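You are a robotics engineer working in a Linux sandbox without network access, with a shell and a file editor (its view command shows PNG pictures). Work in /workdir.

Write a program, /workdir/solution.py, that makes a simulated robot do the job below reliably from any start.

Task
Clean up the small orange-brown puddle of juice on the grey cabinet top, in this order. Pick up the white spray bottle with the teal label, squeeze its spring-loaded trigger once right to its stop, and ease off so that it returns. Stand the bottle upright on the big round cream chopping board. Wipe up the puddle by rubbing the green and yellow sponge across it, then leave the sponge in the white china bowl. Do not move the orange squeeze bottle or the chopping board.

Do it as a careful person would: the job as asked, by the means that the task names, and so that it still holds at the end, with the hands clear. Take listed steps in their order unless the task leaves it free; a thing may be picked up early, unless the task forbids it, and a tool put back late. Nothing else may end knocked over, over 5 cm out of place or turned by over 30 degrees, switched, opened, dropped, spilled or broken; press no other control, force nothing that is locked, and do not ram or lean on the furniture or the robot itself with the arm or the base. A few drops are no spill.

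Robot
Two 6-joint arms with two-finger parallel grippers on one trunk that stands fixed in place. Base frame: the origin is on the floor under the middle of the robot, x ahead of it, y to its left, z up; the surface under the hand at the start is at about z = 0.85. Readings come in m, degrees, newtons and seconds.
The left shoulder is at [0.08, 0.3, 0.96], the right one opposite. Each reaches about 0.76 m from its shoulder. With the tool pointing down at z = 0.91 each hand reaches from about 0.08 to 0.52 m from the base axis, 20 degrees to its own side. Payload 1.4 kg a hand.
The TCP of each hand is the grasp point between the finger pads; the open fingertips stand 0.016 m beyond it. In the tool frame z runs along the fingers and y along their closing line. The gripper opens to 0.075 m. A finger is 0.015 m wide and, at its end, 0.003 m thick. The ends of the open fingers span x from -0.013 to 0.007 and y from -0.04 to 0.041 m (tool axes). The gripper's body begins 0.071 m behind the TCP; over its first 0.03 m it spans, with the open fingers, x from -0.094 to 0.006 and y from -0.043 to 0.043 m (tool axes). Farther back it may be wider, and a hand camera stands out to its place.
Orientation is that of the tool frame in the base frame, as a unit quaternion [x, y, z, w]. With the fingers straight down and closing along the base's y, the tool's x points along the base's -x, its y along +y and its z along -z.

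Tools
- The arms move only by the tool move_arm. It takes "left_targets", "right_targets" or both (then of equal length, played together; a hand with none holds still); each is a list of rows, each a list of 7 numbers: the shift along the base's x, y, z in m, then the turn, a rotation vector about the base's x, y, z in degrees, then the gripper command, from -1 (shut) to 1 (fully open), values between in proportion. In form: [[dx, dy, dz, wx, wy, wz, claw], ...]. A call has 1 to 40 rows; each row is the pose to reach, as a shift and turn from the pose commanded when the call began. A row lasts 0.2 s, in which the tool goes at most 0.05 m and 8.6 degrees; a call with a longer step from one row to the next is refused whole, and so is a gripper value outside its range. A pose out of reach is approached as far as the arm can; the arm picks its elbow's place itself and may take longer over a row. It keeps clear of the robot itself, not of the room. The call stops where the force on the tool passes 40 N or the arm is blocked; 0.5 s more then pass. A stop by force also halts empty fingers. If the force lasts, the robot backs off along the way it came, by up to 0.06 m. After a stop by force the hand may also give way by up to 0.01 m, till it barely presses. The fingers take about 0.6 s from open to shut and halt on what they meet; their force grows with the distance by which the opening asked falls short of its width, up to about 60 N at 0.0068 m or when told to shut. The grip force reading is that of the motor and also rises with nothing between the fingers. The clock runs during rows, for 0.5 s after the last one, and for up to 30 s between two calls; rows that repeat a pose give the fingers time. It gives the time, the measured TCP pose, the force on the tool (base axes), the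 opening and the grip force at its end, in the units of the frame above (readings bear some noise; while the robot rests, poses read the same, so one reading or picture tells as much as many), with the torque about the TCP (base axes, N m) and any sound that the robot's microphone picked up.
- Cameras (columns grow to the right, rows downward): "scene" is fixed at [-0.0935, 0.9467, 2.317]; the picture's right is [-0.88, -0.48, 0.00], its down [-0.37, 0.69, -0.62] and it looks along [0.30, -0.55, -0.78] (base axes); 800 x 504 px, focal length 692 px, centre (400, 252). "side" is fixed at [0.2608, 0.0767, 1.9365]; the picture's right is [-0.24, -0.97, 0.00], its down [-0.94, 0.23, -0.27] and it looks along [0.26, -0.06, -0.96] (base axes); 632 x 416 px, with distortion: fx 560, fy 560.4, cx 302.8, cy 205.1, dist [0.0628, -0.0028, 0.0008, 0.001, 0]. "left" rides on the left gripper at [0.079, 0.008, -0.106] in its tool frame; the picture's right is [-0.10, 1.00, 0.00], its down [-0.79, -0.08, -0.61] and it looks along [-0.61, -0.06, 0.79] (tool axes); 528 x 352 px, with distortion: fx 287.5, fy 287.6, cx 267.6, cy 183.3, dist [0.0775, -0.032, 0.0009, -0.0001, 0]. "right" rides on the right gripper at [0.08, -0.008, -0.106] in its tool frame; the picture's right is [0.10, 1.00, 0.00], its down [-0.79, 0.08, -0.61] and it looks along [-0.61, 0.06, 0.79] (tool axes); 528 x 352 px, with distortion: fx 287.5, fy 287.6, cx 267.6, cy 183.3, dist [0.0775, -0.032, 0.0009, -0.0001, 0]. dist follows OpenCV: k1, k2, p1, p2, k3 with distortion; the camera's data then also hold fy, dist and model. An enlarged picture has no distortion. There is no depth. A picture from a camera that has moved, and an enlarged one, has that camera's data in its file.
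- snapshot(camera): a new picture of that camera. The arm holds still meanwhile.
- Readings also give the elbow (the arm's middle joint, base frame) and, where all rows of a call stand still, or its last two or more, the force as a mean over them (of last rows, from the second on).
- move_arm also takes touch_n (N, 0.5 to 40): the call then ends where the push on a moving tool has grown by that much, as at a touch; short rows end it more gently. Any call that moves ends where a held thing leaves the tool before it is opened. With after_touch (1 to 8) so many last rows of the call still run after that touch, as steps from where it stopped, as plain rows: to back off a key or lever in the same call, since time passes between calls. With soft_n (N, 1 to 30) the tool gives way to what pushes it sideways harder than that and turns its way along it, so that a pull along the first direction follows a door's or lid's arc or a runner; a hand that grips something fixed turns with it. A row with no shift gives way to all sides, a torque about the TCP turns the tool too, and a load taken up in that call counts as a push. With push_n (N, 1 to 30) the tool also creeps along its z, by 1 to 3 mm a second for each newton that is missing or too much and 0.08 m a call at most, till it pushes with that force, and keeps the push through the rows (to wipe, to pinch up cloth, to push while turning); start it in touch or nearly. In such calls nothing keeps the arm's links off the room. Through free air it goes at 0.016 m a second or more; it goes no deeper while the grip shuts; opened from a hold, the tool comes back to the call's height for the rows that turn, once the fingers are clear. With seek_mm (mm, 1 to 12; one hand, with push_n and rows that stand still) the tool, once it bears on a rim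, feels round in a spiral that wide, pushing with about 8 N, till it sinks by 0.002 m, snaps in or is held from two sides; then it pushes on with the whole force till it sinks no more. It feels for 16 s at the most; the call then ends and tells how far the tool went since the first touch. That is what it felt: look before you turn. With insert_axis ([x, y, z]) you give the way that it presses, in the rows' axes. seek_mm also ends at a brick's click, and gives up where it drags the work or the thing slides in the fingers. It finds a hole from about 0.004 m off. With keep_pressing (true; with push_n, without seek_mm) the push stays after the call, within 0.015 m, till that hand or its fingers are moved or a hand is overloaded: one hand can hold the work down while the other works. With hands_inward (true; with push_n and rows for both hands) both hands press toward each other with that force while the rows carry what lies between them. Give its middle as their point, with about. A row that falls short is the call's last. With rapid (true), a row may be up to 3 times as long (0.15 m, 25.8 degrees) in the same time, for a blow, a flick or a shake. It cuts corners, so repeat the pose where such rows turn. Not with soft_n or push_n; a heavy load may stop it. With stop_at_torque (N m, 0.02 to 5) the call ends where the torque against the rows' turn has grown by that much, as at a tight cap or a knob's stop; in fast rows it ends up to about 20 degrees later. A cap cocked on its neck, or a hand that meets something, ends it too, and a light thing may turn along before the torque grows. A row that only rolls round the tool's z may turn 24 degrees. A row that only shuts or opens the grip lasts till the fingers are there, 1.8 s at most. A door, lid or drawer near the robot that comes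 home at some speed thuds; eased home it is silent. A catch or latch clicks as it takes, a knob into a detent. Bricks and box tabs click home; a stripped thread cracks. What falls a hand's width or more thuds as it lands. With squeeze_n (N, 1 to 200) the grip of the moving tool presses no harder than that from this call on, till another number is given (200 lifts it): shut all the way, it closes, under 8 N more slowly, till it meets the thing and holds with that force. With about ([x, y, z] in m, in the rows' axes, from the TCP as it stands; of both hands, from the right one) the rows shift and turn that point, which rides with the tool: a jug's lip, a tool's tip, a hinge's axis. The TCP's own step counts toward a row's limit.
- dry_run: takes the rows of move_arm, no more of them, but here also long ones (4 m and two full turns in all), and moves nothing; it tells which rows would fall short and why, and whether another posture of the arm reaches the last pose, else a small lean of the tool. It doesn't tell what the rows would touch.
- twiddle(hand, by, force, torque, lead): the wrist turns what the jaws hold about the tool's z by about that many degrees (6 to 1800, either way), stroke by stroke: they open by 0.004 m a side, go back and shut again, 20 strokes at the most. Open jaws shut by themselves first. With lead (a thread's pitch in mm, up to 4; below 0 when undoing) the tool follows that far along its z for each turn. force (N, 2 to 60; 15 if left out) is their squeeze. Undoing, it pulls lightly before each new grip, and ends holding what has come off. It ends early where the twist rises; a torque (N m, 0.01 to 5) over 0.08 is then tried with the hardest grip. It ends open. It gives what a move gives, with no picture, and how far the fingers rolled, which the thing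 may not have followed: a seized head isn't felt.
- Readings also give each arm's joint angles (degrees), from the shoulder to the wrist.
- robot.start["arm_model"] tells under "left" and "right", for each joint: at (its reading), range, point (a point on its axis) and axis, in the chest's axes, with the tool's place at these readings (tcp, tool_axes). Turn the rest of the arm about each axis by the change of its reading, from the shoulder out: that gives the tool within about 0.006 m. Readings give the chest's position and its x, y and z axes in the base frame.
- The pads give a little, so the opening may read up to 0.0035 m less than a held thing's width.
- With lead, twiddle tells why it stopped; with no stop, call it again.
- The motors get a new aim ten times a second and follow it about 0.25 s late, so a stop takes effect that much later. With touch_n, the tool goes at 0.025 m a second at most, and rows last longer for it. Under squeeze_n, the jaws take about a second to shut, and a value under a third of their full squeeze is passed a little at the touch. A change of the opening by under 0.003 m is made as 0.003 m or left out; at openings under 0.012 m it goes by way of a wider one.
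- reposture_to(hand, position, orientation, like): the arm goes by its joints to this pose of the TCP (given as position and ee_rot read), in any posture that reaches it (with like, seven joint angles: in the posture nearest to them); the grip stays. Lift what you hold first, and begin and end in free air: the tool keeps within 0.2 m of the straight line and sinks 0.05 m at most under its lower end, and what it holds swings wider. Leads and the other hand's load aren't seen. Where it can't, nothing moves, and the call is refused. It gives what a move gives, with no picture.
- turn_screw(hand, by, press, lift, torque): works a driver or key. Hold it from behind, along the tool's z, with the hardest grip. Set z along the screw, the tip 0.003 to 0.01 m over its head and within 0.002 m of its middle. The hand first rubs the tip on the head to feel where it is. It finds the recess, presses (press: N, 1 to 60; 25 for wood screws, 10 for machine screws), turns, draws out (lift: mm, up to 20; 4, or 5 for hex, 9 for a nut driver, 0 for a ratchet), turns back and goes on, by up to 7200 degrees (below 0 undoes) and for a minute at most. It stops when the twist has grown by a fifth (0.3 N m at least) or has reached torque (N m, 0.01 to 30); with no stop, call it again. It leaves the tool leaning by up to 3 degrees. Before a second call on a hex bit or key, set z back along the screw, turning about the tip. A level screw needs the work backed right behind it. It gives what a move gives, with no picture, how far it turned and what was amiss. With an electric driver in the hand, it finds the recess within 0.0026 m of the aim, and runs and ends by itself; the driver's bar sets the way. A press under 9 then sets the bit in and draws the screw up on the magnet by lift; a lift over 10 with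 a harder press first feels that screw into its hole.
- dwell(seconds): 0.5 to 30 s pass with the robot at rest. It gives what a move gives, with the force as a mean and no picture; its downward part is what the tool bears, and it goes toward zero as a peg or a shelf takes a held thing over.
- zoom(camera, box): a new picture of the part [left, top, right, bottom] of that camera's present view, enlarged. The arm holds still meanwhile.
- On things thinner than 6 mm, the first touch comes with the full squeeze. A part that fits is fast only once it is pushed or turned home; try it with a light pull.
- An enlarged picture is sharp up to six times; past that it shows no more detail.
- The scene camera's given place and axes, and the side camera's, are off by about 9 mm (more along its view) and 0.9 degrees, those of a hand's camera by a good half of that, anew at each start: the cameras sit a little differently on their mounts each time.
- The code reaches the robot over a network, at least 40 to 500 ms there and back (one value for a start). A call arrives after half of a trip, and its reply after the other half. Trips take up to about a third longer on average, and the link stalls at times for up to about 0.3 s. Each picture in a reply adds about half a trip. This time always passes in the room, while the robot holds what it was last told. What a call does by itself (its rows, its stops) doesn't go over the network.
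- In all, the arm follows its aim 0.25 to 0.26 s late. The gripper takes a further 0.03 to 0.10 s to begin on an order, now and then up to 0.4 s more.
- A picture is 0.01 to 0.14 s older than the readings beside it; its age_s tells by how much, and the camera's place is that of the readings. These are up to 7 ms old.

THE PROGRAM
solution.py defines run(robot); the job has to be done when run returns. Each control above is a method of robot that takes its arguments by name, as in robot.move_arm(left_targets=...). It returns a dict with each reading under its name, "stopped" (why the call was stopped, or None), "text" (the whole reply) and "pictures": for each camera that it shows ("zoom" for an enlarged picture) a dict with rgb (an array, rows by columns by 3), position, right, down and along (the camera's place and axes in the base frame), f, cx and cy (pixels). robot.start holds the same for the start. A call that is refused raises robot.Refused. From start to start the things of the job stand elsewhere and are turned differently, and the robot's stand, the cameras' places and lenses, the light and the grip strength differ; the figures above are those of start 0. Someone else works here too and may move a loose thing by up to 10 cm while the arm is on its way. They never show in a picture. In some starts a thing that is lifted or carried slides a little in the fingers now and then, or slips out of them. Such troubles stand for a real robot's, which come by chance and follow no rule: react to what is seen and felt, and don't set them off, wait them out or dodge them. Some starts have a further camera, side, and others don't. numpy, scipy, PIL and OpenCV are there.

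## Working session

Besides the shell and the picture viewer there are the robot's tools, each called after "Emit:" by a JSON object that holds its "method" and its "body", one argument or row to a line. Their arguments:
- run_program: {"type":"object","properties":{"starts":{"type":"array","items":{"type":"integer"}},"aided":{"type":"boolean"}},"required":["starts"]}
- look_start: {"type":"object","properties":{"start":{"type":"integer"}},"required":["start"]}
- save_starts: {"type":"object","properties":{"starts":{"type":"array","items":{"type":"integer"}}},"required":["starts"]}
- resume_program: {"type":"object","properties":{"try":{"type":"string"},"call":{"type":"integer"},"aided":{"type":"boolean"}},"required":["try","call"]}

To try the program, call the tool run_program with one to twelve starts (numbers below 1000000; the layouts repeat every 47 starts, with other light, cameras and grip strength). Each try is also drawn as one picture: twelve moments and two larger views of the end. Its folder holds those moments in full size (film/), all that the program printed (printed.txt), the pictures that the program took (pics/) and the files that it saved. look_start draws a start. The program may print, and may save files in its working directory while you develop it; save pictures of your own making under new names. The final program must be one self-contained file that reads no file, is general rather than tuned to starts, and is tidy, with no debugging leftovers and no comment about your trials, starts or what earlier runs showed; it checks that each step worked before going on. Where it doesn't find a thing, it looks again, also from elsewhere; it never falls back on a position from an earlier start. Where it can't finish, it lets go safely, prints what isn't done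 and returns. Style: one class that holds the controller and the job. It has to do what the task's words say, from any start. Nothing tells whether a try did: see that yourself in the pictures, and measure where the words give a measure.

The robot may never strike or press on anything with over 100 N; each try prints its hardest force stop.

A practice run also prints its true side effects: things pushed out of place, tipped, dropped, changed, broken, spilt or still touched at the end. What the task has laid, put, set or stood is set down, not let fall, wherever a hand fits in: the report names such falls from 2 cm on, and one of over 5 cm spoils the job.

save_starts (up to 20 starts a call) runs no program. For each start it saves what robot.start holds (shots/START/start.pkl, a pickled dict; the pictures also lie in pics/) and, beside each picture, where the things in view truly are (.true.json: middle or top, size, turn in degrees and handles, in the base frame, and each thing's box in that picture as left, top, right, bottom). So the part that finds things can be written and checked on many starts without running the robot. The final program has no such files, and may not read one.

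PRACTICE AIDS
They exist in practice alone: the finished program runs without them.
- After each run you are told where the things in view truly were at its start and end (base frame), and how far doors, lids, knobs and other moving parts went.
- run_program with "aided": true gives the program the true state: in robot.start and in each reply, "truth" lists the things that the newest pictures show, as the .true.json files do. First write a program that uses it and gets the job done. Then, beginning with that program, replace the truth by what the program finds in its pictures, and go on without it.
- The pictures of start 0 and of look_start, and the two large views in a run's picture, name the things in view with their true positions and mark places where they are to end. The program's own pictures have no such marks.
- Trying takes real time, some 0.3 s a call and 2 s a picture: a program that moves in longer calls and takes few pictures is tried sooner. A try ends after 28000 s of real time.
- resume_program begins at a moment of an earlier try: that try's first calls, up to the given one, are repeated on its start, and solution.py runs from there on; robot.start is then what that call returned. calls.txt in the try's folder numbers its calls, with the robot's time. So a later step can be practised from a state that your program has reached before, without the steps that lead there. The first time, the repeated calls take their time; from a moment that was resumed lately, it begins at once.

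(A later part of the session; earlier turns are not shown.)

```bash
cd /workdir && cat sim.py && cat src/d_job.py
```

```text
"""Kinematic harness: perfect perception and tracking. usage: sim.py [move] [v] starts"""
exec(open('tv.py').read().split("if __name__")[0])
exec(open('src/d_job.py').read())
import traceback
VERB='v' in sys.argv; MOVE='move' in sys.argv
RAD={BOARD:.178,BOWL:.079,SAUCE:.027,SPONGE:.047,BOTTLE:.05}
def world(s):
    d=pickle.load(open(f'shots/{s%30}/start.pkl','rb')); th=truth(s%30); things={n:tpose(n,th[NM[n]]) for n in SHAPES}
    dr=np.array(th['cabinet drawer']['centre']); g=surface_grid((-.04,.04),(-.04,.04),.003).reshape(-1,3)
    pud=g[np.hypot(g[:,0]/.03,g[:,1]/.036)<1]+(dr[0]-.038,dr[1]-.314,0); what=''
    if s>=30:
        r=np.random.default_rng(s)
        for _ in range(999):
            n=[BOTTLE,SPONGE,BOWL,BOTTLE,SPONGE][r.integers(5)]; a=r.uniform(0,6.28); p=shift(*r.uniform(.04,.1)*np.array([np.cos(a),np.sin(a)]))@things[n]@turn(Z,r.uniform(-25,25))
            x,y=place_of(p)[:2]-dr[:2]
            if -.12+RAD[n]<x<.28-RAD[n] and y>-.63+RAD[n] and all(norm((place_of(p)-place_of(q))[:2])>RAD[n]+RAD[k]+.01 for k,q in things.items() if k!=n) and norm(place_of(p)[:2]-pud.mean(0)[:2])>.035+RAD[n]:
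                what=f'{n} {np.round(place_of(p)[:2],2)}'; things[n]=p; break
    return d,things,pud,dr,what
class Fake:
    class Refused(Exception): pass
class Sim(Cleaner):
    def __init__(s,st):
        d,s.W,s.P,s.dr,s.what=world(st); r=Fake(); r.start=d; super().__init__(r); s.now=dict(d,text='',stopped=None); s.ev=[]; s.gap=(1,''); s.phase=''; s.wiped=np.zeros(len(s.P),bool)
    def send(s,hand,poses,**o):
        s.command[hand]=poses[-1]; T=s.aimed(hand); s.now[hand+'_position']=place_of(T); s.now[hand+'_ee_rot']=rotation_of(T).as_quat(); s.now['text']=''
        if s.opening[hand]>0: s.now[hand+'_grip_width']=s.opening[hand]
        elif hand not in s.held:
            s.now[hand+'_grip_width']=.05 if OTHER[hand] in s.held else .024 if o.get('squeeze_n',0)>100 else .037
        return True
    def follow(s,hand,path,load=None,**o):
        path=np.array(path); c,r=s.body(hand,path)
        for n in (SAUCE,BOWL):
            sp=spheres_of(n,s.W[n]); g=sphere_gap(arm_spheres(hand,path,s.width(hand)) if n==BOWL else (c,r),(sp[:,:3],sp[:,3])).min()+(.01 if n==BOWL else 0)
            if s.phase: s.gap=min(s.gap,(g,n[:3]+'@'+s.phase))
        if hand in s.held and s.held[hand][0]==SPONGE:
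            for p in tool_pose(hand,path)@s.held[hand][1]:
                q=np.abs(carry(inv(p),s.P)); s.wiped|=(q[:,0]<.04)&(q[:,1]<.02)&(q[:,2]<.0165)
        return super().follow(hand,path,load,**o)
    def survey(s,views):
        s.things=dict(s.W)
    def fixed_view(s,*a): return None
    def overview(s,*a): return None
    def calibrate(s,h): pass
    def look(s,*names):
        for n in names: s.note(n,s.W[n])
        return []
    def locate_bottle(s): s.look(*SHAPES)
    def locate_puddle(s): s.puddle=s.P
    def sight_of(s,hand,name,expected,reach): return expected
    def regrip_check(s,*a): pass
    def release(s,hand,*a):
        n=s.held.get(hand,[None])[0]; super().release(hand,*a)
        if n: s.W[n]=s.things[n]
    def juice_left(s): return s.P[~s.wiped] if (~s.wiped).sum()>3 else s.P[:0]
    def sponge_is_in_bowl(s): return norm((place_of(s.W[SPONGE])-place_of(s.W[BOWL]))[:2])<.04
def wrap(n,tag):
    f=getattr(Cleaner,n)
    def w(s,*a,**k):
        if tag: s.phase=tag; s.ev.append(tag+(a[0][0] if isinstance(a[0],str) else ''))
        r=f(s,*a,**k)
        if n=='sponge_grasps' and r[1] is not None: s.ev.append('(%.1f p%.0f)'%(r[0],np.degrees(np.arcsin(-r[1][2,2]))))
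        if n=='head_grasps': s.ev.append('(%.1f)'%r[0])
        return r
    setattr(Sim,n,w)
for n,t in dict(pick_bottle='PB',squeeze_trigger='SQ',stand_on_board='ST',pick_sponge='PS',wipe='W',put_in_bowl='IB',sponge_grasps='',head_grasps='',move_sponge='MS').items():
    if hasattr(Cleaner,n): wrap(n,t)
if __name__=='__main__':
  _p=print
  for st in [k for a in sys.argv[1:] if a[0].isdigit() for k in (range(*map(int,a.split(':'))) if ':' in a else [int(a)])]:
    s=Sim(st); out=[]; print=lambda *a: out.append(' '.join(map(str,a))); t0=time.time()
    try: s.work()
    except Exception: out.append(traceback.format_exc()[-500:])
    off=norm((place_of(s.W[BOTTLE])-place_of(s.W[BOARD]))[:2])
    if 'q' not in sys.argv or s.to_do or s.gap[0]<.008: _p(st,s.what,' '.join(s.ev),'gap %.3f %s'%s.gap,'off %.2f'%off,'%.0fs'%(time.time()-t0),'' if not s.to_do else 'FAIL '+out[0],flush=True)
# ---------------------------------------------------------------- controller and job

SURE = 0.45                                 # score from which a thing counts as seen
PARKED = {"left": np.array([-5.0, -50, 135, 33, 0, 0]), "right": np.array([18.0, -50, 135, 33, 0, 0])}
TRUNK = block((-1, -1, 0), (0.115, 1, 1.0))
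BACK = np.array([0.0, 0.0, -1.0])           # the way a tool withdraws, in its own frame
CAMERA = np.array([0.085, 0.0, -0.118])       # middle of a hand's camera, in the tool frame
HEAD = shift(0.002, 0, 0.254)               # where the spray bottle is held
TRIGGER = shift(0.014, 0, 0.210)            # middle between its trigger and the back of its collar
CARRY_HEIGHT = 0.055                        # of the bottle's foot above the top
HOLD_WIDTH = {BOTTLE: (0.019, 0.029), SPONGE: (0.022, 0.064)}
PINCH_WIDTH = (0.038, 0.052)                # across the collar and the trigger at its stop
BOTTLE_WEIGHT = 6.4


class Cleaner:
    """Drives both arms, keeps track of the things and does the job step by step."""

    def __init__(self, robot):
        self.robot, self.now = robot, robot.start
        self.random = np.random.default_rng(0)
        self.command = {hand: self.tool(hand) for hand in HANDS}        # pose the robot was told
        self.aim = {hand: self.joints(hand) for hand in HANDS}          # posture that is meant by it
        self.bias = {hand: np.zeros(6) for hand in HANDS}
        self.lead = {hand: np.zeros(6) for hand in HANDS}
        self.load = dict.fromkeys(HANDS, 0.0)
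        self.opening = dict.fromkeys(HANDS, OPEN)
        self.mount = {hand: shift() for hand in HANDS}                  # error of each hand camera
        self.offset = {camera: np.zeros(3) for camera in ("scene", "side") if camera in robot.start["pictures"]}
        self.grey = {}
        self.things, self.puddle = {}, None
        self.held = {}                                                  # hand: (name, pose in the tool)
        self.right_edge = place_of(self.tool("right"))[Y] - 0.055       # bounds of what is known to be free
        self.far_edge = 0.7
        self.to_do = ["squeeze the trigger", "stand the bottle on the board", "wipe up the puddle",
                      "leave the sponge in the bowl"]

    # ------------------------------------------------------------ readings

    def tool(self, hand, reading=None):
        reading = reading or self.now
        return pose_from(reading[hand + "_position"], Rotation.from_quat(reading[hand + "_ee_rot"]))

    def joints(self, hand):
        return joints_for(hand, self.tool(hand))

    def aimed(self, hand):
        return tool_pose(hand, self.aim[hand])

    def width(self, hand):
        return self.now[hand + "_grip_width"]

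    def holds(self, hand):
        """Whether the hand still has its load; a lost one is forgotten."""
        if hand in self.held and self.width(hand) < 0.012:
            print(f"The {self.held.pop(hand)[0]} slipped out of the {hand} hand.")
            self.load[hand], self.bias[hand] = 0.0, np.zeros(6)
        return hand in self.held

    # ------------------------------------------------------------ moving

    def send(self, hand, poses, **options):
        """Command tool poses, one for each row; false if the call was cut short or the load was lost."""
        start, had_load, resting = self.command[hand], hand in self.held, self.tool(OTHER[hand])
        rows = np.column_stack([place_of(poses) - place_of(start),
                                (rotation_of(poses) * rotation_of(start).inv()).as_rotvec(degrees=True),
                                np.full(len(poses), 2 * self.opening[hand] / OPEN - 1)])
        self.now = self.robot.move_arm(**{hand + "_targets": rows.tolist()}, **options)
        short = re.search(r"out of reach.*?row (\d+)", self.now["text"])
        self.command[hand] = poses[int(short[1]) - 1 if short else -1]
        if self.now["stopped"]:
            self.command = {hand: self.tool(hand), OTHER[hand]: resting}
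        if self.now["stopped"] or short and len(poses) > 2:
            self.aim[hand] = self.joints(hand)
        return self.holds(hand) == had_load and not self.now["stopped"] and not short

    def follow(self, hand, path, load=None, during=(0, 1)):
        """Play postures with sag and friction fed forward; false if the move was cut short.

        The force that the hand bears changes to `load` during the given share of the way.
        """
        path = np.clip(path, LOWEST - (0, 0, 3, 0, 0, 0), HIGHEST)
        share = np.arange(1, len(path) + 1) / len(path)
        loads = np.interp(share, during, (self.load[hand], self.load[hand] if load is None else load))
        leads = []
        for step in np.diff(np.vstack([self.joints(hand), path]), axis=0):
            self.lead[hand] = np.clip(self.lead[hand] + 2.5 * step, -FRICTION, FRICTION)
            leads.append(self.lead[hand])
        told = np.clip(path + sag(hand, path, loads) + self.bias[hand] + leads, LOWEST - (0, 0, 4, 0, 0, 0), HIGHEST)
        poses = [self.command[hand]]
        for pose in tool_pose(hand, told):
            poses.extend(between(poses[-1], pose, 0.048, 8.3))
        self.load[hand], self.aim[hand] = loads[-1], path[-1]
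        if all(self.send(hand, np.array(poses[first:first + 40])) for first in range(1, len(poses), 40)):
            return True
        if self.now["stopped"] and self.load[hand] > 0:
            # The command is left where the tool was at the stop, and the load has pulled it down since.
            passed = tool_pose(hand, path)
            self.command[hand] = passed[norm((place_of(passed) - place_of(self.tool(hand)))[:, :2], axis=1).argmin()]
        return False

    def stay(self, hand, rows=2, load=None):
        return self.follow(hand, [self.aim[hand]] * rows, load)

    def grip(self, hand, opening, **options):
        """Move only the fingers."""
        self.opening[hand] = opening
        self.send(hand, np.array([self.command[hand]] * 2), **options)

    def trim(self, hand):
        """Let the next commands make up for a part of the present error."""
        self.bias[hand] = np.clip(self.bias[hand] + 0.5 * (self.aim[hand] - self.joints(hand)), -2.5, 2.5)

    def settle(self, hand, tolerance):
        """Trim the command until the tool is read where it is meant to be."""
        for _ in range(3):
            if apart(self.tool(hand), self.aimed(hand))[0] < tolerance:
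                break
            self.trim(hand)
            if not self.stay(hand):
                return False
        return True

    def resync(self, hand):
        """Take the command of a free hand anew from its readings, if a stop has put the two apart."""
        if hand not in self.held and np.any(np.greater(apart(self.tool(hand), self.aimed(hand)), (0.008, 2.0))):
            self.command[hand] = tool_pose(hand, self.joints(hand) + self.lead[hand])
            self.bias[hand] = np.zeros(6)
            return self.stay(hand)
        return True

    def straight(self, hand, goal, step=0.012):
        return joints_for(hand, between(self.aimed(hand), goal, step, 300 * step))

    def line(self, hand, goal, step=0.012):
        return self.follow(hand, self.straight(hand, goal, step))

    def body(self, hand, joints):
        """Spheres that cover an arm and its load."""
        if hand in self.held:
            return arm_spheres(hand, joints, self.width(hand), spheres_of(*self.held[hand]))
        return arm_spheres(hand, joints)

    def standing(self, ignore=()):
        """Spheres that cover the things which no hand holds."""
        ignore = [*ignore, *(name for name, _ in self.held.values())]
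        return np.vstack([np.zeros((0, 4))] + [spheres_of(name, pose) for name, pose in self.things.items()
                                               if name not in ignore])

    def clearance(self, hand, joints, ignore=()):
        """Gap between the arm, in each posture, and all that it should not touch."""
        gaps = np.zeros(np.shape(joints)[:-1])
        walls = [block((0.22, -2, 0), (2, self.right_edge - 0.03, 1.4)), block((0.5, 0.47, 0), (2, 2, 1.4)),
                 block((self.far_edge + 0.03, -2, 0), (2, 2, 2)), block((0.45, -2, 1.42), (2, 2, 2))]
        if BOARD in self.things and BOARD not in ignore:
            walls.append((self.things[BOARD], (BOARD_RADIUS, BOARD_RADIUS, BOARD_HEIGHT), BOARD_RADIUS))
        others = self.standing(ignore)
        if OTHER[hand] not in ignore:
            others = np.vstack([others, np.column_stack(self.body(OTHER[hand], self.aim[OTHER[hand]]))])
        for first in range(0, gaps.size, 200):
            centres, radii = self.body(hand, np.reshape(joints, (-1, 6))[first:first + 200])
            gap = np.min([solid_distance(wall, centres) for wall in walls], axis=0)
            gap[:, FROM_WRIST] = np.minimum(gap, solid_distance(TRUNK, centres))[:, FROM_WRIST]
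            gap = (np.minimum(gap, centres[..., Z] - TOP + 0.04 * ("top" in ignore)) - radii).min(axis=-1)
            near = others[np.all((others[:, :3] > centres.min(axis=(0, 1)) - 0.14)
                                 & (others[:, :3] < centres.max(axis=(0, 1)) + 0.14), axis=1)]
            if len(near):
                gap = np.minimum(gap, sphere_gap((centres, radii), (near[:, :3], near[:, 3])))
            gaps.flat[first:first + 200] = gap
        return gaps

    def crowding(self, hand, joints, ignore=()):
        """Cost of coming close to things; the last axis of postures is one move."""
        gap = self.clearance(hand, joints, ignore).min(axis=-1)
        return np.where(gap < 0.002, np.inf, 8 * ramp(gap, 0.04, 0.0) ** 3)

    def route(self, hand, goal):
        """Corners of a short way in joint space that keeps well clear, or None."""
        start = self.aim[hand]
        needed = min(0.008, self.clearance(hand, np.array([start, goal])).min() - 0.003)

        def rate(corners, count):
            share = np.linspace(0, 1, count, endpoint=False)[:, None]
            joints = (corners[:, :-1, None] + share * np.diff(corners, axis=1)[:, :, None]).reshape(len(corners), -1, 6)
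            steps = np.repeat(norm(np.diff(corners, axis=1), axis=-1) / count, count, axis=1)
            gap = self.clearance(hand, joints)
            cost = steps * (1 + 30 * ramp(gap, 0.045, 0.0) ** 2 + 1e4 * np.maximum(needed - gap, 0))
            if hand in self.held:
                cost += steps * 10 * (1 - self.support(place_of(tool_pose(hand, joints))))
            return cost.sum(axis=1), gap.min(axis=1), steps.sum(axis=1)
< truncated lines 266-639 >
...s[:, 2]).max(axis=-1), 0.04, 0.0)

    def footing(self, places):
        """How surely there is flat, dry support under points: from 0 to 1."""
        board = place_of(self.things[BOARD])
        from_rim = np.abs(norm((places - board)[:, :2], axis=1) - BOARD_RADIUS)
        from_puddle = norm((places - self.puddle.mean(axis=0))[:, :2], axis=1)
        return self.support(places) * ramp(from_rim, 0.03, 0.07) * ramp(from_puddle, 0.04, 0.09)

    def squeeze_trigger(self, hand):
        """One try at pinching the trigger to its stop with the free hand and letting it return."""
        other = OTHER[hand]
        for station, pinch in self.stations(hand):
            arrived = self.carry_bottle(hand, station)
            if arrived is not None:
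                break
        else:
            raise RuntimeError("there is no room to squeeze the trigger")
        ready = station @ pinch @ shift(*0.1 * BACK)
        if not arrived or not self.travel(other, joints_for(other, ready)) or not self.holds(hand):
            return False
        seen = self.close_in(other, BOTTLE, station, pinch, BACK, [(0.04, 0.004), (0.0, 0.003)])
        squeezed = False
        if seen is not None and self.holds(hand):
            self.grip(other, 0.0, squeeze_n=200)
            squeezed = "click" in self.now["text"] or PINCH_WIDTH[0] < self.width(other) < PINCH_WIDTH[1]
            self.grip(other, OPEN)
        self.line(other, self.aimed(other) @ shift(*apart(self.aimed(other), ready)[0] * BACK))
        return squeezed

    def set_down(self, hand, poses, joints, cost):
        """Stand the bottle under the cheapest of these poses that it can be carried to; None if there is none."""
        order = cheapest(cost, 300)
        leaving = joints_for(hand, tool_pose(hand, joints[order])[:, None] @ shift(z=[0, -0.05, -0.1]))
        cost = cost[order] + self.crowding(hand, leaving, ("top", BOARD)) + strain(leaving).max(axis=1) / 4
        for pose in poses[order[cheapest(cost)]]:
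            board = self.things[BOARD]
            arrived = self.carry_bottle(hand, pose)
            if arrived is None:
                continue
            self.look(BOARD)
            if not arrived or apart(board, self.things[BOARD])[0] > 0.02:
                return False
            self.lower(hand)
            return True
        return None

    def stand_on_board(self, hand):
        """One try at standing the bottle on the board, or else where the other hand can take it."""
        board, other = place_of(self.things[BOARD]), OTHER[hand]
        dx, dy, headings = combinations(np.arange(-0.1, 0.101, 0.01), np.arange(-0.1, 0.101, 0.01), range(-80, 81, 8))
        spots = self.bottle_spots(hand, board[X] + dx, board[Y] + dy, headings, TOP + CARRY_HEIGHT)
        off_centre = np.where(np.hypot(dx, dy) > 0.101, np.inf, (np.hypot(dx, dy) / 0.05) ** 2)
        if self.set_down(hand, *spots[:2], spots[2] + off_centre) is not None:
            return HANDS
        xs, ys, headings = combinations(np.arange(0.46, 0.74, 0.02), np.arange(-0.16, 0.24, 0.02), range(-60, 61, 10))
        poses, joints, cost = self.bottle_spots(hand, xs, ys, headings, TOP + CARRY_HEIGHT)
        taking = joints_for(other, tool_pose(hand, joints))
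        cost += 2 * strain(taking + sag(other, taking, BOTTLE_WEIGHT))
        cost += np.where(self.footing(place_of(poses)) < 0.95, np.inf, 0)
        if self.set_down(hand, poses, joints, cost) is None:
            raise RuntimeError("the board is out of reach")
        return [other]

    def bottle_is_on_board(self):
        self.find(BOARD, BOTTLE)
        gap = place_of(self.things[BOTTLE]) - place_of(self.things[BOARD])
        return norm(gap[:2]) < BOARD_RADIUS - 0.055 and tilt_of(self.things[BOTTLE]) < 10

    def do_bottle(self):
        hand, takers = None, HANDS
        for _ in range(14):
            if hand is None:
                hand = self.pick_bottle(takers)
            elif "squeeze the trigger" in self.to_do:
                if self.squeeze_trigger(hand):
                    self.to_do.remove("squeeze the trigger")
            else:
                self.park(OTHER[hand])
                if self.holds(hand):
                    takers = self.stand_on_board(hand)
            if hand is not None and not self.holds(hand):
                if self.opening[hand] < OPEN:
                    self.release(hand, BACK, 0.1)
                self.look(BOTTLE)
                for each in (OTHER[hand], hand):
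                    self.park(each)
                hand = None
                if "squeeze the trigger" not in self.to_do and self.bottle_is_on_board():
                    return self.to_do.remove("stand the bottle on the board")
        raise RuntimeError("the spray bottle could not be handled")

    # ------------------------------------------------------------ the sponge

    def sponge_grasps(self, hand):
        """Best (cost, grasp, way out) across the sponge's width."""
        end, skew, pitch, lean, along, steep = combinations(
            (0, 180), (-8, 0, 8), range(38, 111, 6), range(-24, 25, 6), (-0.012, 0.0, 0.012), (0.3, 1.0))
        grasps = turn(Z, end) @ shift(along, 0, 0.008) @ pointing(skew, pitch, lean)
        away = carry(turn(Y, steep * (90 - pitch)), BACK)
        tools = self.things[SPONGE] @ grasps
        joints = joints_for(hand, np.stack([tools @ shift(*(gap * away).T) for gap in (0, 0.035, 0.07)], axis=1))
        cost = strain(joints).max(axis=1) + (skew / 7) ** 2 + (lean / 12) ** 2 + ((pitch - 48) / 35) ** 2
        cost += (along / 0.02) ** 2 + steep / 2
        order = cheapest(cost, 2500)
        if not len(order):
            return np.inf, None, None
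        outward = (self.puddle.mean(axis=0) - BASES[hand]) * (1, 1, 0)
        beyond = shift(*self.puddle.mean(axis=0) + 0.045 * outward / norm(outward) + (0, 0, 0.015))
        wiping = joints_for(hand, beyond @ turn(Z, np.arange(0, 360, 20))[:, None] @ grasps[order])
        cost[order] += np.minimum(strain(wiping).min(axis=0), 5)
        cost[order] += self.crowding(hand, joints[order], (SPONGE, "top", OTHER[hand]))
        best = order[cost[order].argmin()]
        return cost[best], grasps[best], away[best]

    def pick_sponge(self, hand):
        """One try at lifting the sponge."""
        self.find(SPONGE)
        self.look(SAUCE, BOWL)
        cost, grasp, away = self.sponge_grasps(hand)
        if not np.isfinite(cost):
            raise RuntimeError("the sponge is out of reach")
        seen = self.reach_for(hand, SPONGE, grasp, away, 0.07, [(0.045, 0.003), (0.0, 0.004)])
        if seen is None:
            return
        resting = levelled(SHAPES[SPONGE], seen, self.level_at(place_of(seen)))
        if self.take_hold(hand, SPONGE, inv(self.aimed(hand)) @ resting, 14):
            self.line(hand, self.aimed(hand) @ shift(*0.035 * away), 0.008)
        else:
            self.release(hand, away, 0.07)

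    def strokes(self, hand, points):
        """Poses of the tool that rub the sponge to and fro over the points, clear of all else."""
        in_tool, board, middle = self.held[hand][1], place_of(self.things[BOARD]), points.mean(axis=0)
        options = []
        for heading, scale, tip in product(range(0, 360, 15), (1.0, 0.6), (0, 10, 20)):
            frame = shift(*middle[:2], TOP + 0.014) @ turn(Z, heading)
            length, width = np.abs(carry(inv(frame), points)[:, :2]).max(axis=0)
            lane, swing = scale * max(0.008, length - 0.018), scale * (width + 0.018)
            corners = frame @ shift(lane * np.array([0, 0, 1, 1, 0, -1, -1, 0, 0]), swing * (-1) ** np.arange(9))
            poses = np.concatenate([corners[:1]] + [between(a, b, 0.012, 5) for a, b in zip(corners, corners[1:])])
            rim = norm((carry(poses, SHAPES[SPONGE]["parts"][0][1]) - board)[..., :2], axis=-1).min(axis=1)
            outward = (place_of(poses) - board) * (1, 1, 0)
            outward *= (np.maximum(BOARD_RADIUS + 0.004 - rim, 0) / norm(outward, axis=1))[:, None]
            joints = joints_for(hand, shift(*outward.T) @ poses @ inv(in_tool) @ turn(Y, -tip))
            cost = strain(joints).max() + np.abs(joints[0] - self.aim[hand]).max() / 150 + 4 * (1 - scale) + tip / 4
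            if np.isfinite(cost):
                options.append((cost + self.crowding(hand, joints[::3], ("top", BOARD)), joints))
        cost, joints = min(options, key=lambda option: option[0], default=(np.inf, None))
        if not np.isfinite(cost):
            raise RuntimeError("the puddle is out of reach")
        return joints

    def juice_left(self):
        """Points in and round the puddle that are still wet, or None if no camera sees them all."""
        middle = self.puddle.mean(axis=0)
        grid = surface_grid(*(middle[:2, None] + (-0.055, 0.056)), 0.002)
        near = (norm(grid - middle, axis=-1) < 0.055) & (self.level_at(grid) == TOP)
        near &= norm(grid - place_of(self.things[BOARD]), axis=-1) > BOARD_RADIUS + 0.025
        wet, covered = np.zeros_like(near), np.zeros_like(near)
        for camera in self.offset:
            juice, seen = juice_on_top(self.screened(self.zoom(camera, middle - 0.12, middle + 0.12)), grid)
            seen = cv2.erode(seen.astype(np.uint8), np.ones((7, 7), np.uint8)) > 0
            wet |= (cv2.blur(juice, (3, 3)) > 0.15) & seen & near
            covered |= seen
        if wet.sum() < 8 and covered[near].mean() < 0.9:
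            return None
        return grid[wet] if wet.sum() >= 8 else grid[:0, 0]

    def wipe(self, hand, points, force):
        """Rub the sponge across the points and lift it; false if that was cut short."""
        path = self.strokes(hand, points)
        start = tool_pose(hand, path[0])
        done = (self.travel(hand, joints_for(hand, shift(z=0.035) @ start))
                and self.line(hand, start, 0.007) and self.stay(hand, load=-force) and self.follow(hand, path))
        self.stay(hand, load=0.0)
        return self.line(hand, shift(z=0.04) @ self.aimed(hand)) and done

    def check_puddle(self, hand):
        """Move the sponge out of the cameras' way and give the points that are still wet."""
        here, middle = self.aimed(hand), self.puddle.mean(axis=0)
        view = make_view(self.robot.start["pictures"]["scene"], shift(*self.offset["scene"]))
        rays = np.linspace(middle, view["place"], 40)
        dx, dy, dz = combinations(np.arange(-0.16, 0.17, 0.04), np.arange(-0.16, 0.17, 0.04), (0.0, 0.04))
        joints = joints_for(hand, shift(dx, dy, dz) @ here)
        blocking = ramp(sphere_gap(self.body(hand, joints), (rays, np.zeros(len(rays)))), 0.08, 0.02)
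        cost = strain(joints) + self.crowding(hand, joints[:, None], ("top",)) + 6 * blocking + np.hypot(dx, dy)
        places = place_of(tool_pose(hand, joints))
        cost += 5 * dz - self.footing(places) - 10 * self.support(places)
        for index in np.argsort(cost)[[0, 4, 12]]:
            if np.isfinite(cost[index]) and self.travel(hand, joints[index]):
                points = self.juice_left()
                if points is not None:
                    return points
        return self.puddle

    def put_in_bowl(self, hand):
        """One try at setting the sponge down in the bowl."""
        self.look(SAUCE, BOWL)
        bowl, in_tool = self.things[BOWL], self.held[hand][1]
        heading, tip, lean, dx, dy = combinations(range(0, 360, 10), range(-60, 61, 10), (-30, -15, 0, 15, 30),
                                                  (-0.012, 0.0), (0.0, 0.012))
        tilted = turn(Z, heading) @ turn(X, lean) @ turn(Y, tip)
        height = 0.034 + 0.02 * np.sin(np.radians(tilt_of(tilted)))
        tools = shift(*place_of(bowl)) @ shift(dx, dy, height) @ tilted @ inv(in_tool)
        joints = joints_for(hand, np.stack([shift(z=rise) @ tools for rise in (0, 0.03, 0.065)], axis=1))
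        cost = strain(joints).max(axis=1) + (tip / 30) ** 2 + (lean / 20) ** 2 + np.hypot(dx, dy) / 0.03
        order = cheapest(cost, 2500)
        rim = spheres_of(BOWL, bowl)
        gap = sphere_gap(arm_spheres(hand, joints[order, 0]), (rim[:, :3], rim[:, 3]))
        cost[order] += self.crowding(hand, joints[order], (BOWL, "top")) + 8 * ramp(gap, 0.016, -0.01) ** 2
        cost[order] += 3 * ramp(carry(tools[order], CAMERA)[:, Z], TOP + 0.04, TOP + 0.015)
        if not np.isfinite(cost[order]).any():
            raise RuntimeError("the bowl is out of reach")
        best = order[cost[order].argmin()]
        if not self.travel(hand, joints[best, -1]) or not self.settle(hand, 0.004):
            return
        self.look(BOWL)
        if apart(bowl, self.things[BOWL])[0] < 0.015 and self.line(hand, tools[best], 0.007):
            self.release(hand, self.aimed(hand)[Z, :3], 0.065)

    def sponge_is_in_bowl(self):
        self.look(BOWL)
        middle = place_of(self.things[BOWL]) + (0, 0, 0.045)
        for camera in self.offset:
            view = self.zoom(camera, middle - 0.12, middle + 0.12)
            inside = np.vstack([lathe((0.0, radius)) for radius in (0.01, 0.02, 0.03, 0.04)]) + middle
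            if sample(colour_map(view, "sponge"), project(view, inside)).mean() > 0.3:
                return True
        return False

    def do_sponge(self):
        hand = min(HANDS, key=lambda each: norm(place_of(self.things[BOWL]) - BASES[each]))
        wet, rounds = None, 0
        for _ in range(12):
            if not self.holds(hand):
                self.pick_sponge(hand)
            elif "wipe up the puddle" in self.to_do and rounds < 5:
                if self.wipe(hand, self.puddle if wet is None else wet, 4.0 + rounds):
                    wet, rounds = self.check_puddle(hand), rounds + 1
                    if not len(wet):
                        self.to_do.remove("wipe up the puddle")
            else:
                self.put_in_bowl(hand)
            if not self.holds(hand):
                if self.opening[hand] < OPEN:
                    self.release(hand, self.aimed(hand)[Z, :3], 0.04)
                self.park(hand)
                if rounds and self.sponge_is_in_bowl():
                    return self.to_do.remove("leave the sponge in the bowl")
        raise RuntimeError("the sponge could not be handled")

    # ------------------------------------------------------------ the whole job

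    def let_go(self):
        """Set down what is still held and draw both arms back."""
        for hand in HANDS:
            if self.holds(hand):
                self.lower(hand)
        for hand in HANDS:
            self.park(hand)

    def work(self):
        try:
            self.prepare()
            self.find(*SHAPES)
            self.locate_puddle()
            self.do_bottle()
            self.do_sponge()
        except (RuntimeError, self.robot.Refused) as trouble:
            print("Stopping:", trouble)
        self.let_go()
        print("Not done: " + "; ".join(self.to_do) + "." if self.to_do else "The job is done.")


def run(robot):
    Cleaner(robot).work()
```

```bash
cd /workdir && sed -i 's/def follow(s,hand,path,load=None,\*\*o):/def follow(s,hand,path,*a,**o):/; s/return super().follow(hand,path,load,\*\*o)/return super().follow(hand,path,*a,**o)/' sim.py && timeout 550 python sim.py q 0:90 2>&1 | cut -c1-200 | head -20
```

```text
79 spray bottle [ 0.78 -0.03] PB (inf) (inf) gap 1.000  off 0.26 0s FAIL Stopping: the spray bottle is out of reach
```

```bash
cd /workdir && sed -n 185,385p src/d_job.py
```

```text
            steps = np.repeat(norm(np.diff(corners, axis=1), axis=-1) / count, count, axis=1)
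            gap = self.clearance(hand, joints)
            cost = steps * (1 + 30 * ramp(gap, 0.045, 0.0) ** 2 + 1e4 * np.maximum(needed - gap, 0))
            if hand in self.held:
                cost += steps * 10 * (1 - self.support(place_of(tool_pose(hand, joints))))
            return cost.sum(axis=1), gap.min(axis=1), steps.sum(axis=1)

        best = np.linspace(start, goal, 4)
        for rounds, spread in enumerate((12, 30, 8, 40, 15, 6, 50, 20, 8, None)):
            cost, gap, length = np.ravel(rate(best[None], 25))
            if gap >= needed and (cost <= 1.3 * length or rounds >= 3):
                return best
            if spread is None:
                return None
            trials = np.repeat(best[None], 80, axis=0)
            trials[1:, 1:3] += spread * self.random.normal(size=(79, 1, 6))
            trials[1:, 1:3] += spread * self.random.normal(size=(79, 2, 6)) / 2
            trials[:, 1:3] = np.clip(trials[:, 1:3], LOWEST + 3, HIGHEST - 3)
            best = trials[rate(trials, 12)[0].argmin()]

    def travel(self, hand, goal):
        """Go to a posture through free air."""
        if np.abs(goal - self.aim[hand]).max() < 0.1:
            return True
        corners = self.route(hand, goal)
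        if corners is None:
            self.step_clear(hand)
            corners = self.route(hand, goal)
        if corners is None:
            return False
        dense = np.vstack([np.linspace(a, b, 40) for a, b in zip(corners, corners[1:])])
        poses = tool_pose(hand, dense)
        distance, angle = apart(poses[1:], poses[:-1])
        pace = 0.35 + 0.65 * ramp(self.clearance(hand, dense[1:]), 0.02, 0.07)
        rows = np.max([distance / 0.035, angle / 7, np.abs(np.diff(dense, axis=0)).max(axis=1) / 8], axis=0) / pace
        clock = np.r_[0, np.cumsum(rows)]
        times = np.linspace(0, clock[-1], int(clock[-1]) + 2)[1:]
        path = np.column_stack([np.interp(times, clock, joint) for joint in dense.T])
        return self.follow(hand, path) and self.resync(hand)

    def step_clear(self, hand):
        """Make the short straight move that frees the hand best."""
        here = self.aimed(hand)
        way, distance, rise, lean = combinations(range(0, 360, 30), (0, 0.03, 0.06), (0, 0.03, 0.06), (0, -15))
        share = np.linspace(0.2, 1, 5)[:, None]
        lever = turn(Z, self.aim[hand][0])
        moves = (shift(*place_of(here)) @ turn(Z, way) @ shift(share * distance, 0, share * rise) @ turn(Z, -way)
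                 @ lever @ turn(Y, share * lean) @ inv(lever) @ shift(*-place_of(here)) @ here)
        joints = joints_for(hand, moves)
        gain = np.minimum(self.clearance(hand, joints, ("top", BOARD)), 0.05).mean(axis=0) + 0.1 * rise
        gain -= 0.01 * distance + 1e-5 * np.abs(lean) + (slack(joints).min(axis=0) < 0)
        return self.line(hand, moves[-1, gain.argmax()])

    def park(self, hand):
        return self.travel(hand, PARKED[hand])

    # ------------------------------------------------------------ looking

    def fixed_view(self, camera, picture):
        view = make_view(picture, shift(*self.offset[camera]))
        view["grey"] = self.grey.get(camera, view["grey"])
        view["grey"] = self.grey[camera] = top_colour(view)
        return view

    def zoom(self, camera, low, high):
        """Enlarged view of a box in the room from a fixed camera."""
        whole = make_view(self.robot.start["pictures"][camera], shift(*self.offset[camera]))
        pixels = project(whole, np.array(list(product(*zip(low, high)))))
        size = np.array(whole["rgb"].shape[1::-1])
        corner = np.clip(pixels.min(axis=0), 0, size - 60)
        box = np.r_[corner, np.clip(pixels.max(axis=0), corner + 60, size)].astype(int)
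        return self.fixed_view(camera, self.robot.zoom(camera=camera, box=box.tolist())["pictures"]["zoom"])

    def overview(self, camera):
        return self.zoom(camera, (0.40, -0.44, TOP), (0.80, 0.36, TOP + 0.2))

    def hand_view(self, hand):
        tool = self.tool(hand)
        view = make_view(self.robot.snapshot(camera=hand)["pictures"][hand], tool @ self.mount[hand] @ inv(tool))
        view["covers"] = [carry(tool, finger(side, self.width(hand), 0.08, 0.001)) for side in (-1, 1)]
        view["covers"].append(carry(tool, slab([(0.007, -0.069), (-0.06, -0.069), (0.007, -0.085)], 0.058)))
        return view

    def screened(self, view, *names):
        """The view, told of the arms and of the other things that may hide the named ones."""
        arms = [np.column_stack(self.body(hand, self.joints(hand))) + (0, 0, 0, 0.006) for hand in HANDS]
        return dict(view, screens=np.vstack([self.standing(names)] + ([] if view["covers"] else arms)))

    def calibrate(self, hand):
        """Find from the open fingers how the hand's camera sits on its mount."""
        views = (make_view(self.robot.snapshot(camera=hand)["pictures"][hand], inv(self.tool(hand))),
                 make_view(self.robot.start["pictures"][hand], inv(self.tool(hand, self.robot.start))))
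        score, error = max(map(finger_shift, views), key=lambda match: match[0])
        if score < 0.3:
            raise RuntimeError(f"the {hand} camera does not show its fingers")
        self.mount[hand] = shift(*-error)

    def note(self, name, pose):
        self.things[name] = pose
        radius = {BOARD: 0.11, BOWL: BOWL_RADIUS, SAUCE: 0.027, SPONGE: 0.031, BOTTLE: 0.029}[name]
        self.right_edge = min(self.right_edge, pose[Y, 3] - radius)
        self.far_edge = max(self.far_edge, pose[X, 3] + radius)

    def level_at(self, place):
        """Height of the surface under a point."""
        on_board = norm((place - place_of(self.things[BOARD]))[..., :2], axis=-1) < BOARD_RADIUS
        return TOP + BOARD_HEIGHT * on_board

    def spot(self, view, name):
        """Best (score, pose) of a thing in a view: where it was, or else anywhere."""
        view, shape, found = self.screened(view, name), SHAPES[name], [(0.0, None)]
        rises = name != BOARD and BOARD in self.things
        if name in self.things:
            near = carry(self.things[name], shape["anchor"])
            found.append(search(view, shape, self.level_at(near) if rises else TOP, near))
        if found[-1][0] < SURE + 0.1:
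            found.append(search(view, shape, TOP))
            if rises and found[-1][0] > SURE and self.level_at(place_of(found[-1][1])) > TOP:
                found[-1] = search(view, shape, TOP + BOARD_HEIGHT, place_of(found[-1][1]))
        return max(found, key=lambda match: match[0])

    def look(self, *names):
        """Update the named things from the fixed cameras; gives those that were not seen."""
        best = dict.fromkeys(names, SURE)
        for camera in self.offset:
            doubtful = [name for name in names if best[name] < SURE + 0.15]
            view = self.overview(camera) if doubtful else None
            for name in doubtful:
                score, pose = self.spot(view, name)
                if score > best[name]:
                    best[name] = score
                    self.note(name, pose)
        return [name for name in names if best[name] == SURE]

    def lookouts(self):
        """Views of the top from the cameras of the free hands, from one place after another."""
        for hand, heading in product(("right", "left"), (25, 0, 50)):
            side = 1 if hand == "left" else -1
            goal = joints_for(hand, shift(0.36, side * 0.2, 1.1) @ pointing(-side * heading, 80))
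            if hand not in self.held and self.travel(hand, goal):
                view = self.hand_view(hand)
                self.park(hand)
                yield dict(view, grey=top_colour(view))

    def find(self, *names):
        """Update the named things, looking again and from elsewhere if need be."""
        missing = self.look(*names)
        if missing:
            for hand in HANDS:
                if hand not in self.held:
                    self.park(hand)
            missing = self.look(*missing)
        for view in self.lookouts() if missing else ():
            for name in list(missing):
                score, pose = self.spot(view, name)
                if score > SURE:
                    self.note(name, pose)
                    missing.remove(name)
            if not missing:
                break
        if missing:
            raise RuntimeError("not found: " + ", ".join(missing))

    def locate_puddle(self):
        views = [self.overview(camera) for camera in self.offset]
        for source in (views, self.lookouts()):
            found = [find_puddle(self.screened(view), self.things[BOARD]) for view in source]
            score, points = max(found, key=lambda match: match[0], default=(0.0, None))
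            if score > 0.35:
                self.puddle = points
                return
        raise RuntimeError("the puddle was not found")

    def realign(self, error):
        """Shift all that the fixed cameras tell by the error that a hand has found."""
        error = error * (1, 1, 0)
        self.offset = {camera: offset + error for camera, offset in self.offset.items()}
        self.things = {name: shift(*error) @ pose for name, pose in self.things.items()}
        self.far_edge, self.right_edge = self.far_edge + error[X], self.right_edge + error[Y]
        if self.puddle is not None:
            self.puddle = self.puddle + error

    def survey(self, views):
        """Take in the layout from one view of each fixed camera, and make the cameras agree."""
        gaps = []
        for name in SHAPES:
            found = [match for match in (self.spot(view, name) for view in views) if match[0] > SURE]
            if len(found) == 2 and apart(found[0][1], found[1][1])[0] < 0.08:
                gaps.append((place_of(found[1][1]) - place_of(found[0][1])) * (1, 1, 0))
                self.things[name] = shift(*0.6 * gaps[-1]) @ found[0][1]
            elif found:
                self.things[name] = max(found, key=lambda match: match[0])[1]
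        if gaps:
            self.offset["scene"] += 0.6 * np.median(gaps, axis=0)
            self.offset["side"] -= 0.4 * np.median(gaps, axis=0)

    def prepare(self):
        self.survey([self.fixed_view(camera, self.robot.start["pictures"][camera]) for camera in self.offset])
        for hand in HANDS:
            self.step_clear(hand)
            if not self.park(hand) and not self.park(hand):
```

```bash
cd /workdir && sed -n 385,565p src/d_job.py
```

```text
            if not self.park(hand) and not self.park(hand):
                raise RuntimeError(f"the {hand} arm cannot be drawn back")
            self.calibrate(hand)
        self.things = {}
        self.survey([self.overview(camera) for camera in self.offset])

    # ------------------------------------------------------------ guided reaching

    def sight_of(self, hand, name, expected, reach):
        """Pose of a thing as the hand's camera sees it, or None."""
        score, pose = track(self.hand_view(hand), SHAPES[name], expected, reach)
        return pose if score > 0.4 else None

    def close_in(self, hand, name, expected, grasp, away, stages):
        """Steer the tool to the pose `grasp` on a thing, stopping at (distance, tolerance) to look.

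        Gives the thing's pose as last seen, or None if it is not where it was expected.
        """
        anchor = SHAPES[name]["anchor"]
        seen = self.sight_of(hand, name, expected, 0.05)
        if seen is None:
            return None
        for distance, tolerance in stages:
            offset = grasp @ shift(*distance * away)
            for _ in range(4):
                goal = seen @ offset
                if slack(joints_for(hand, goal)) < 2:
                    goal[:3, :3] = (expected @ offset)[:3, :3]
                if slack(joints_for(hand, goal)) < -3 or not self.line(hand, goal, 0.008):
                    return None
                self.settle(hand, 0.8 * tolerance)
                expected = shift(*carry(seen, anchor) - carry(expected, anchor)) @ expected
                seen = self.sight_of(hand, name, expected, 0.015)
                if seen is None or norm(carry(seen, anchor) - carry(expected, anchor)) > 0.025:
                    return None
                if apart(self.tool(hand), seen @ offset)[0] < tolerance:
                    break
        return seen if apart(self.tool(hand), seen @ grasp)[0] < 0.007 else None

    def reach_for(self, hand, name, grasp, away, standoff, stages):
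        """Bring the open fingers round a standing thing; gives its pose as the hand sees it, or None."""
        planned = self.things[name]
        ready = joints_for(hand, planned @ grasp @ shift(*standoff * away))
        if not self.travel(hand, ready):
            return None
        hidden = self.look(name)
        if apart(planned, self.things[name])[0] > 0.02:
            return None
        seen = self.close_in(hand, name, planned, grasp, away, stages)
        if seen is None:
            self.line(hand, tool_pose(hand, ready))
        elif not hidden:
            self.realign(carry(seen, SHAPES[name]["anchor"]) - carry(planned, SHAPES[name]["anchor"]))
        return seen

    def take_hold(self, hand, name, in_tool, squeeze):
        self.grip(hand, 0.0, squeeze_n=squeeze)
        if HOLD_WIDTH[name][0] < self.width(hand) < HOLD_WIDTH[name][1]:
            self.held[hand] = name, in_tool
        return hand in self.held

    def release(self, hand, away, distance):
        """Open gently and withdraw along a direction of the tool."""
        if hand in self.held:
            name, in_tool = self.held.pop(hand)
            pose = self.tool(hand) @ in_tool
            self.things[name] = levelled(SHAPES[name], pose, self.level_at(place_of(pose)))
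            self.grip(hand, min(OPEN, self.width(hand) + 0.014))
        self.grip(hand, OPEN)
        self.load[hand] = 0.0
        self.line(hand, self.aimed(hand) @ shift(*distance * away))
        self.bias[hand] = np.zeros(6)

    def lower(self, hand):
        """Set the load down on the surface under it, let that take the weight and leave it."""
        name, in_tool = self.held[hand]
        pose = self.aimed(hand) @ in_tool
        drop = pose[Z, 3] - levelled(SHAPES[name], pose, self.level_at(place_of(pose)))[Z, 3]
        drops = np.minimum(np.linspace(0, 2, 17)[1:], 1) * drop
        self.bias[hand] = np.zeros(6)
        self.follow(hand, joints_for(hand, shift(z=-drops) @ self.aimed(hand)), 0.0, (0.5, 1))
        self.release(hand, BACK, 0.1)

    # ------------------------------------------------------------ the spray bottle

    def locate_bottle(self):
        """Find all things, then the bottle's heading from a close look."""
        self.find(*SHAPES)
        collar, found = carry(self.things[BOTTLE], SHAPES[BOTTLE]["anchor"]), []
        for camera in self.offset:
            view = self.screened(self.zoom(camera, collar - 0.09, collar + 0.07), BOTTLE)
            found.append(search(view, SHAPES[BOTTLE], self.level_at(collar), collar))
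            if found[-1][0] > 0.65:
                break
        score, pose = max(found, key=lambda match: match[0])
        if score > SURE:
            self.note(BOTTLE, pose)

    def head_grasps(self, hand, bottle):
        """Best (cost, grasp, hold) on the head, from behind or in front. Shutting turns it from grasp to hold."""
        end, skew, pitch, short = combinations((0, 180), range(-45, 46, 5), (-20, -14, -8, -4, 0, 4, 8, 12, 16, 22),
                                               (0.0, 0.01, 0.02))
        spots = HEAD @ turn(Z, end) @ shift(-short)
        grasps = spots @ pointing(skew, pitch)
        tools = bottle @ grasps
        joints = joints_for(hand, np.stack([tools @ shift(z=-0.12), tools @ shift(z=-0.06), tools,
                                            shift(z=CARRY_HEIGHT) @ tools], axis=1))
        cost = strain(joints).max(axis=1) + strain(joints[:, -1] + sag(hand, joints[:, -1], BOTTLE_WEIGHT))
        cost += (skew / np.where(end, 18, 22)) ** 2 + ((pitch - 10) / 18) ** 2 + short / 0.006
        reach = 0.705 - 0.0035 * pitch
        cost += 2 * ramp(norm((place_of(self.things[BOARD]) - BASES[hand])[:2]) - reach, 0.04, 0.11) ** 2
        usable = np.isfinite(cost)
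        cost[usable] += self.crowding(hand, joints[usable], (BOTTLE, OTHER[hand]))
        best = cost.argmin()
        return cost[best], grasps[best], spots[best] @ pointing(0, pitch[best])

    def pick_bottle(self, hands):
        """One try at lifting the bottle by its head; gives the hand that has it, or None."""
        self.locate_bottle()
        plans = {hand: self.head_grasps(hand, self.things[BOTTLE]) for hand in HANDS}
        hand = min(HANDS, key=lambda each: plans[each][0] + 20 * (each not in hands))
        cost, grasp, hold = plans[hand]
        if not np.isfinite(cost):
            raise RuntimeError("the spray bottle is out of reach")
        self.park(OTHER[hand])
        seen = self.reach_for(hand, BOTTLE, grasp, BACK, 0.12, [(0.075, 0.007), (0.0, 0.004)])
        if seen is None:
            return None
        if not self.take_hold(hand, BOTTLE, inv(hold), 200):
            self.release(hand, BACK, 0.1)
            return None
        rise = TOP + CARRY_HEIGHT - self.things[BOTTLE][Z, 3]
        self.held[hand] = BOTTLE, inv(self.aimed(hand)) @ levelled(
            SHAPES[BOTTLE], self.aimed(hand) @ inv(hold), self.things[BOTTLE][Z, 3])
        rises = np.r_[np.linspace(0.002, 0.01, 6), np.linspace(0.015, rise, 6)]
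        if self.follow(hand, joints_for(hand, shift(z=rises) @ self.aimed(hand)), BOTTLE_WEIGHT, (0, 0.5)):
            self.trim(hand)
        return hand

    def bottle_spots(self, hand, xs, ys, headings, height):
        """Poses of the held bottle, upright at these places, with the arm's postures and their cost."""
        in_tool = self.held[hand][1]
        facing = 0 if in_tool[Z, X] > 0 else 180
        poses = shift(xs, ys, height) @ turn(Z, headings + facing)
        joints = joints_for(hand, poses @ inv(in_tool))
        cost = strain(joints)
        usable = np.isfinite(cost)
        cost[usable] += strain(joints[usable] + sag(hand, joints[usable], BOTTLE_WEIGHT))
        distance, angle = apart(poses, self.aimed(hand) @ in_tool)
        return poses, joints, cost / 2 + distance + angle / 200

    def carry_bottle(self, hand, pose):
        """Carry the bottle straight to a pose; None if there is no free way, else whether it got there."""
        path = self.straight(hand, pose @ inv(self.held[hand][1]))
        if slack(path).min() < -2 or self.clearance(hand, path, ("top", BOARD)).min() < min(
                0.015, self.clearance(hand, self.aim[hand], ("top", BOARD)) - 0.003):
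            return None
        return len(path) == 1 or self.follow(hand, path)

    def stations(self, hand):
        """Poses for the held bottle, best first, each with the other hand's pinch on its trigger."""
        other, side = OTHER[hand], 1 if hand == "right" else -1
        xs, ys, headings = combinations(np.arange(0.44, 0.70, 0.02), np.arange(-0.2, 0.21, 0.025),
                                        side * np.arange(20, 81, 6))
        poses, joints, cost = self.bottle_spots(hand, xs, ys, headings, TOP + CARRY_HEIGHT)
        facing = 0 if self.held[hand][1][Z, X] > 0 else 180
        pinch = TRIGGER @ pointing(facing - side * 90, -15) @ shift(z=-0.005)
        pinching = joints_for(other, (poses @ pinch)[:, None] @ shift(z=[0, -0.05, -0.1]))
        cost += strain(pinching).max(axis=1) + 2 * (1 - self.footing(place_of(poses)))
        order = cheapest(cost, 400)
        cost[order] += self.crowding(hand, joints[order, None], ("top", BOARD, other))
        cost[order] += self.crowding(other, pinching[order], (hand,))
        return [(poses[index], pinch) for index in order[cheapest(cost[order])]]

    def support(self, places):
        """How surely the top is under points, judged by the things that stand on it: from 0 to 1."""
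        known = [place_of(self.things[name])[:2] for name in (SPONGE, SAUCE, BOWL)]
        known += [place_of(self.things[BOARD])[:2] + circle(0.1, 12), self.puddle[:, :2]]
        sides = ConvexHull(np.vstack(known)).equations
        return ramp((places[..., :2] @ sides[:, :2].T + sides[:, 2]).max(axis=-1), 0.04, 0.0)
```

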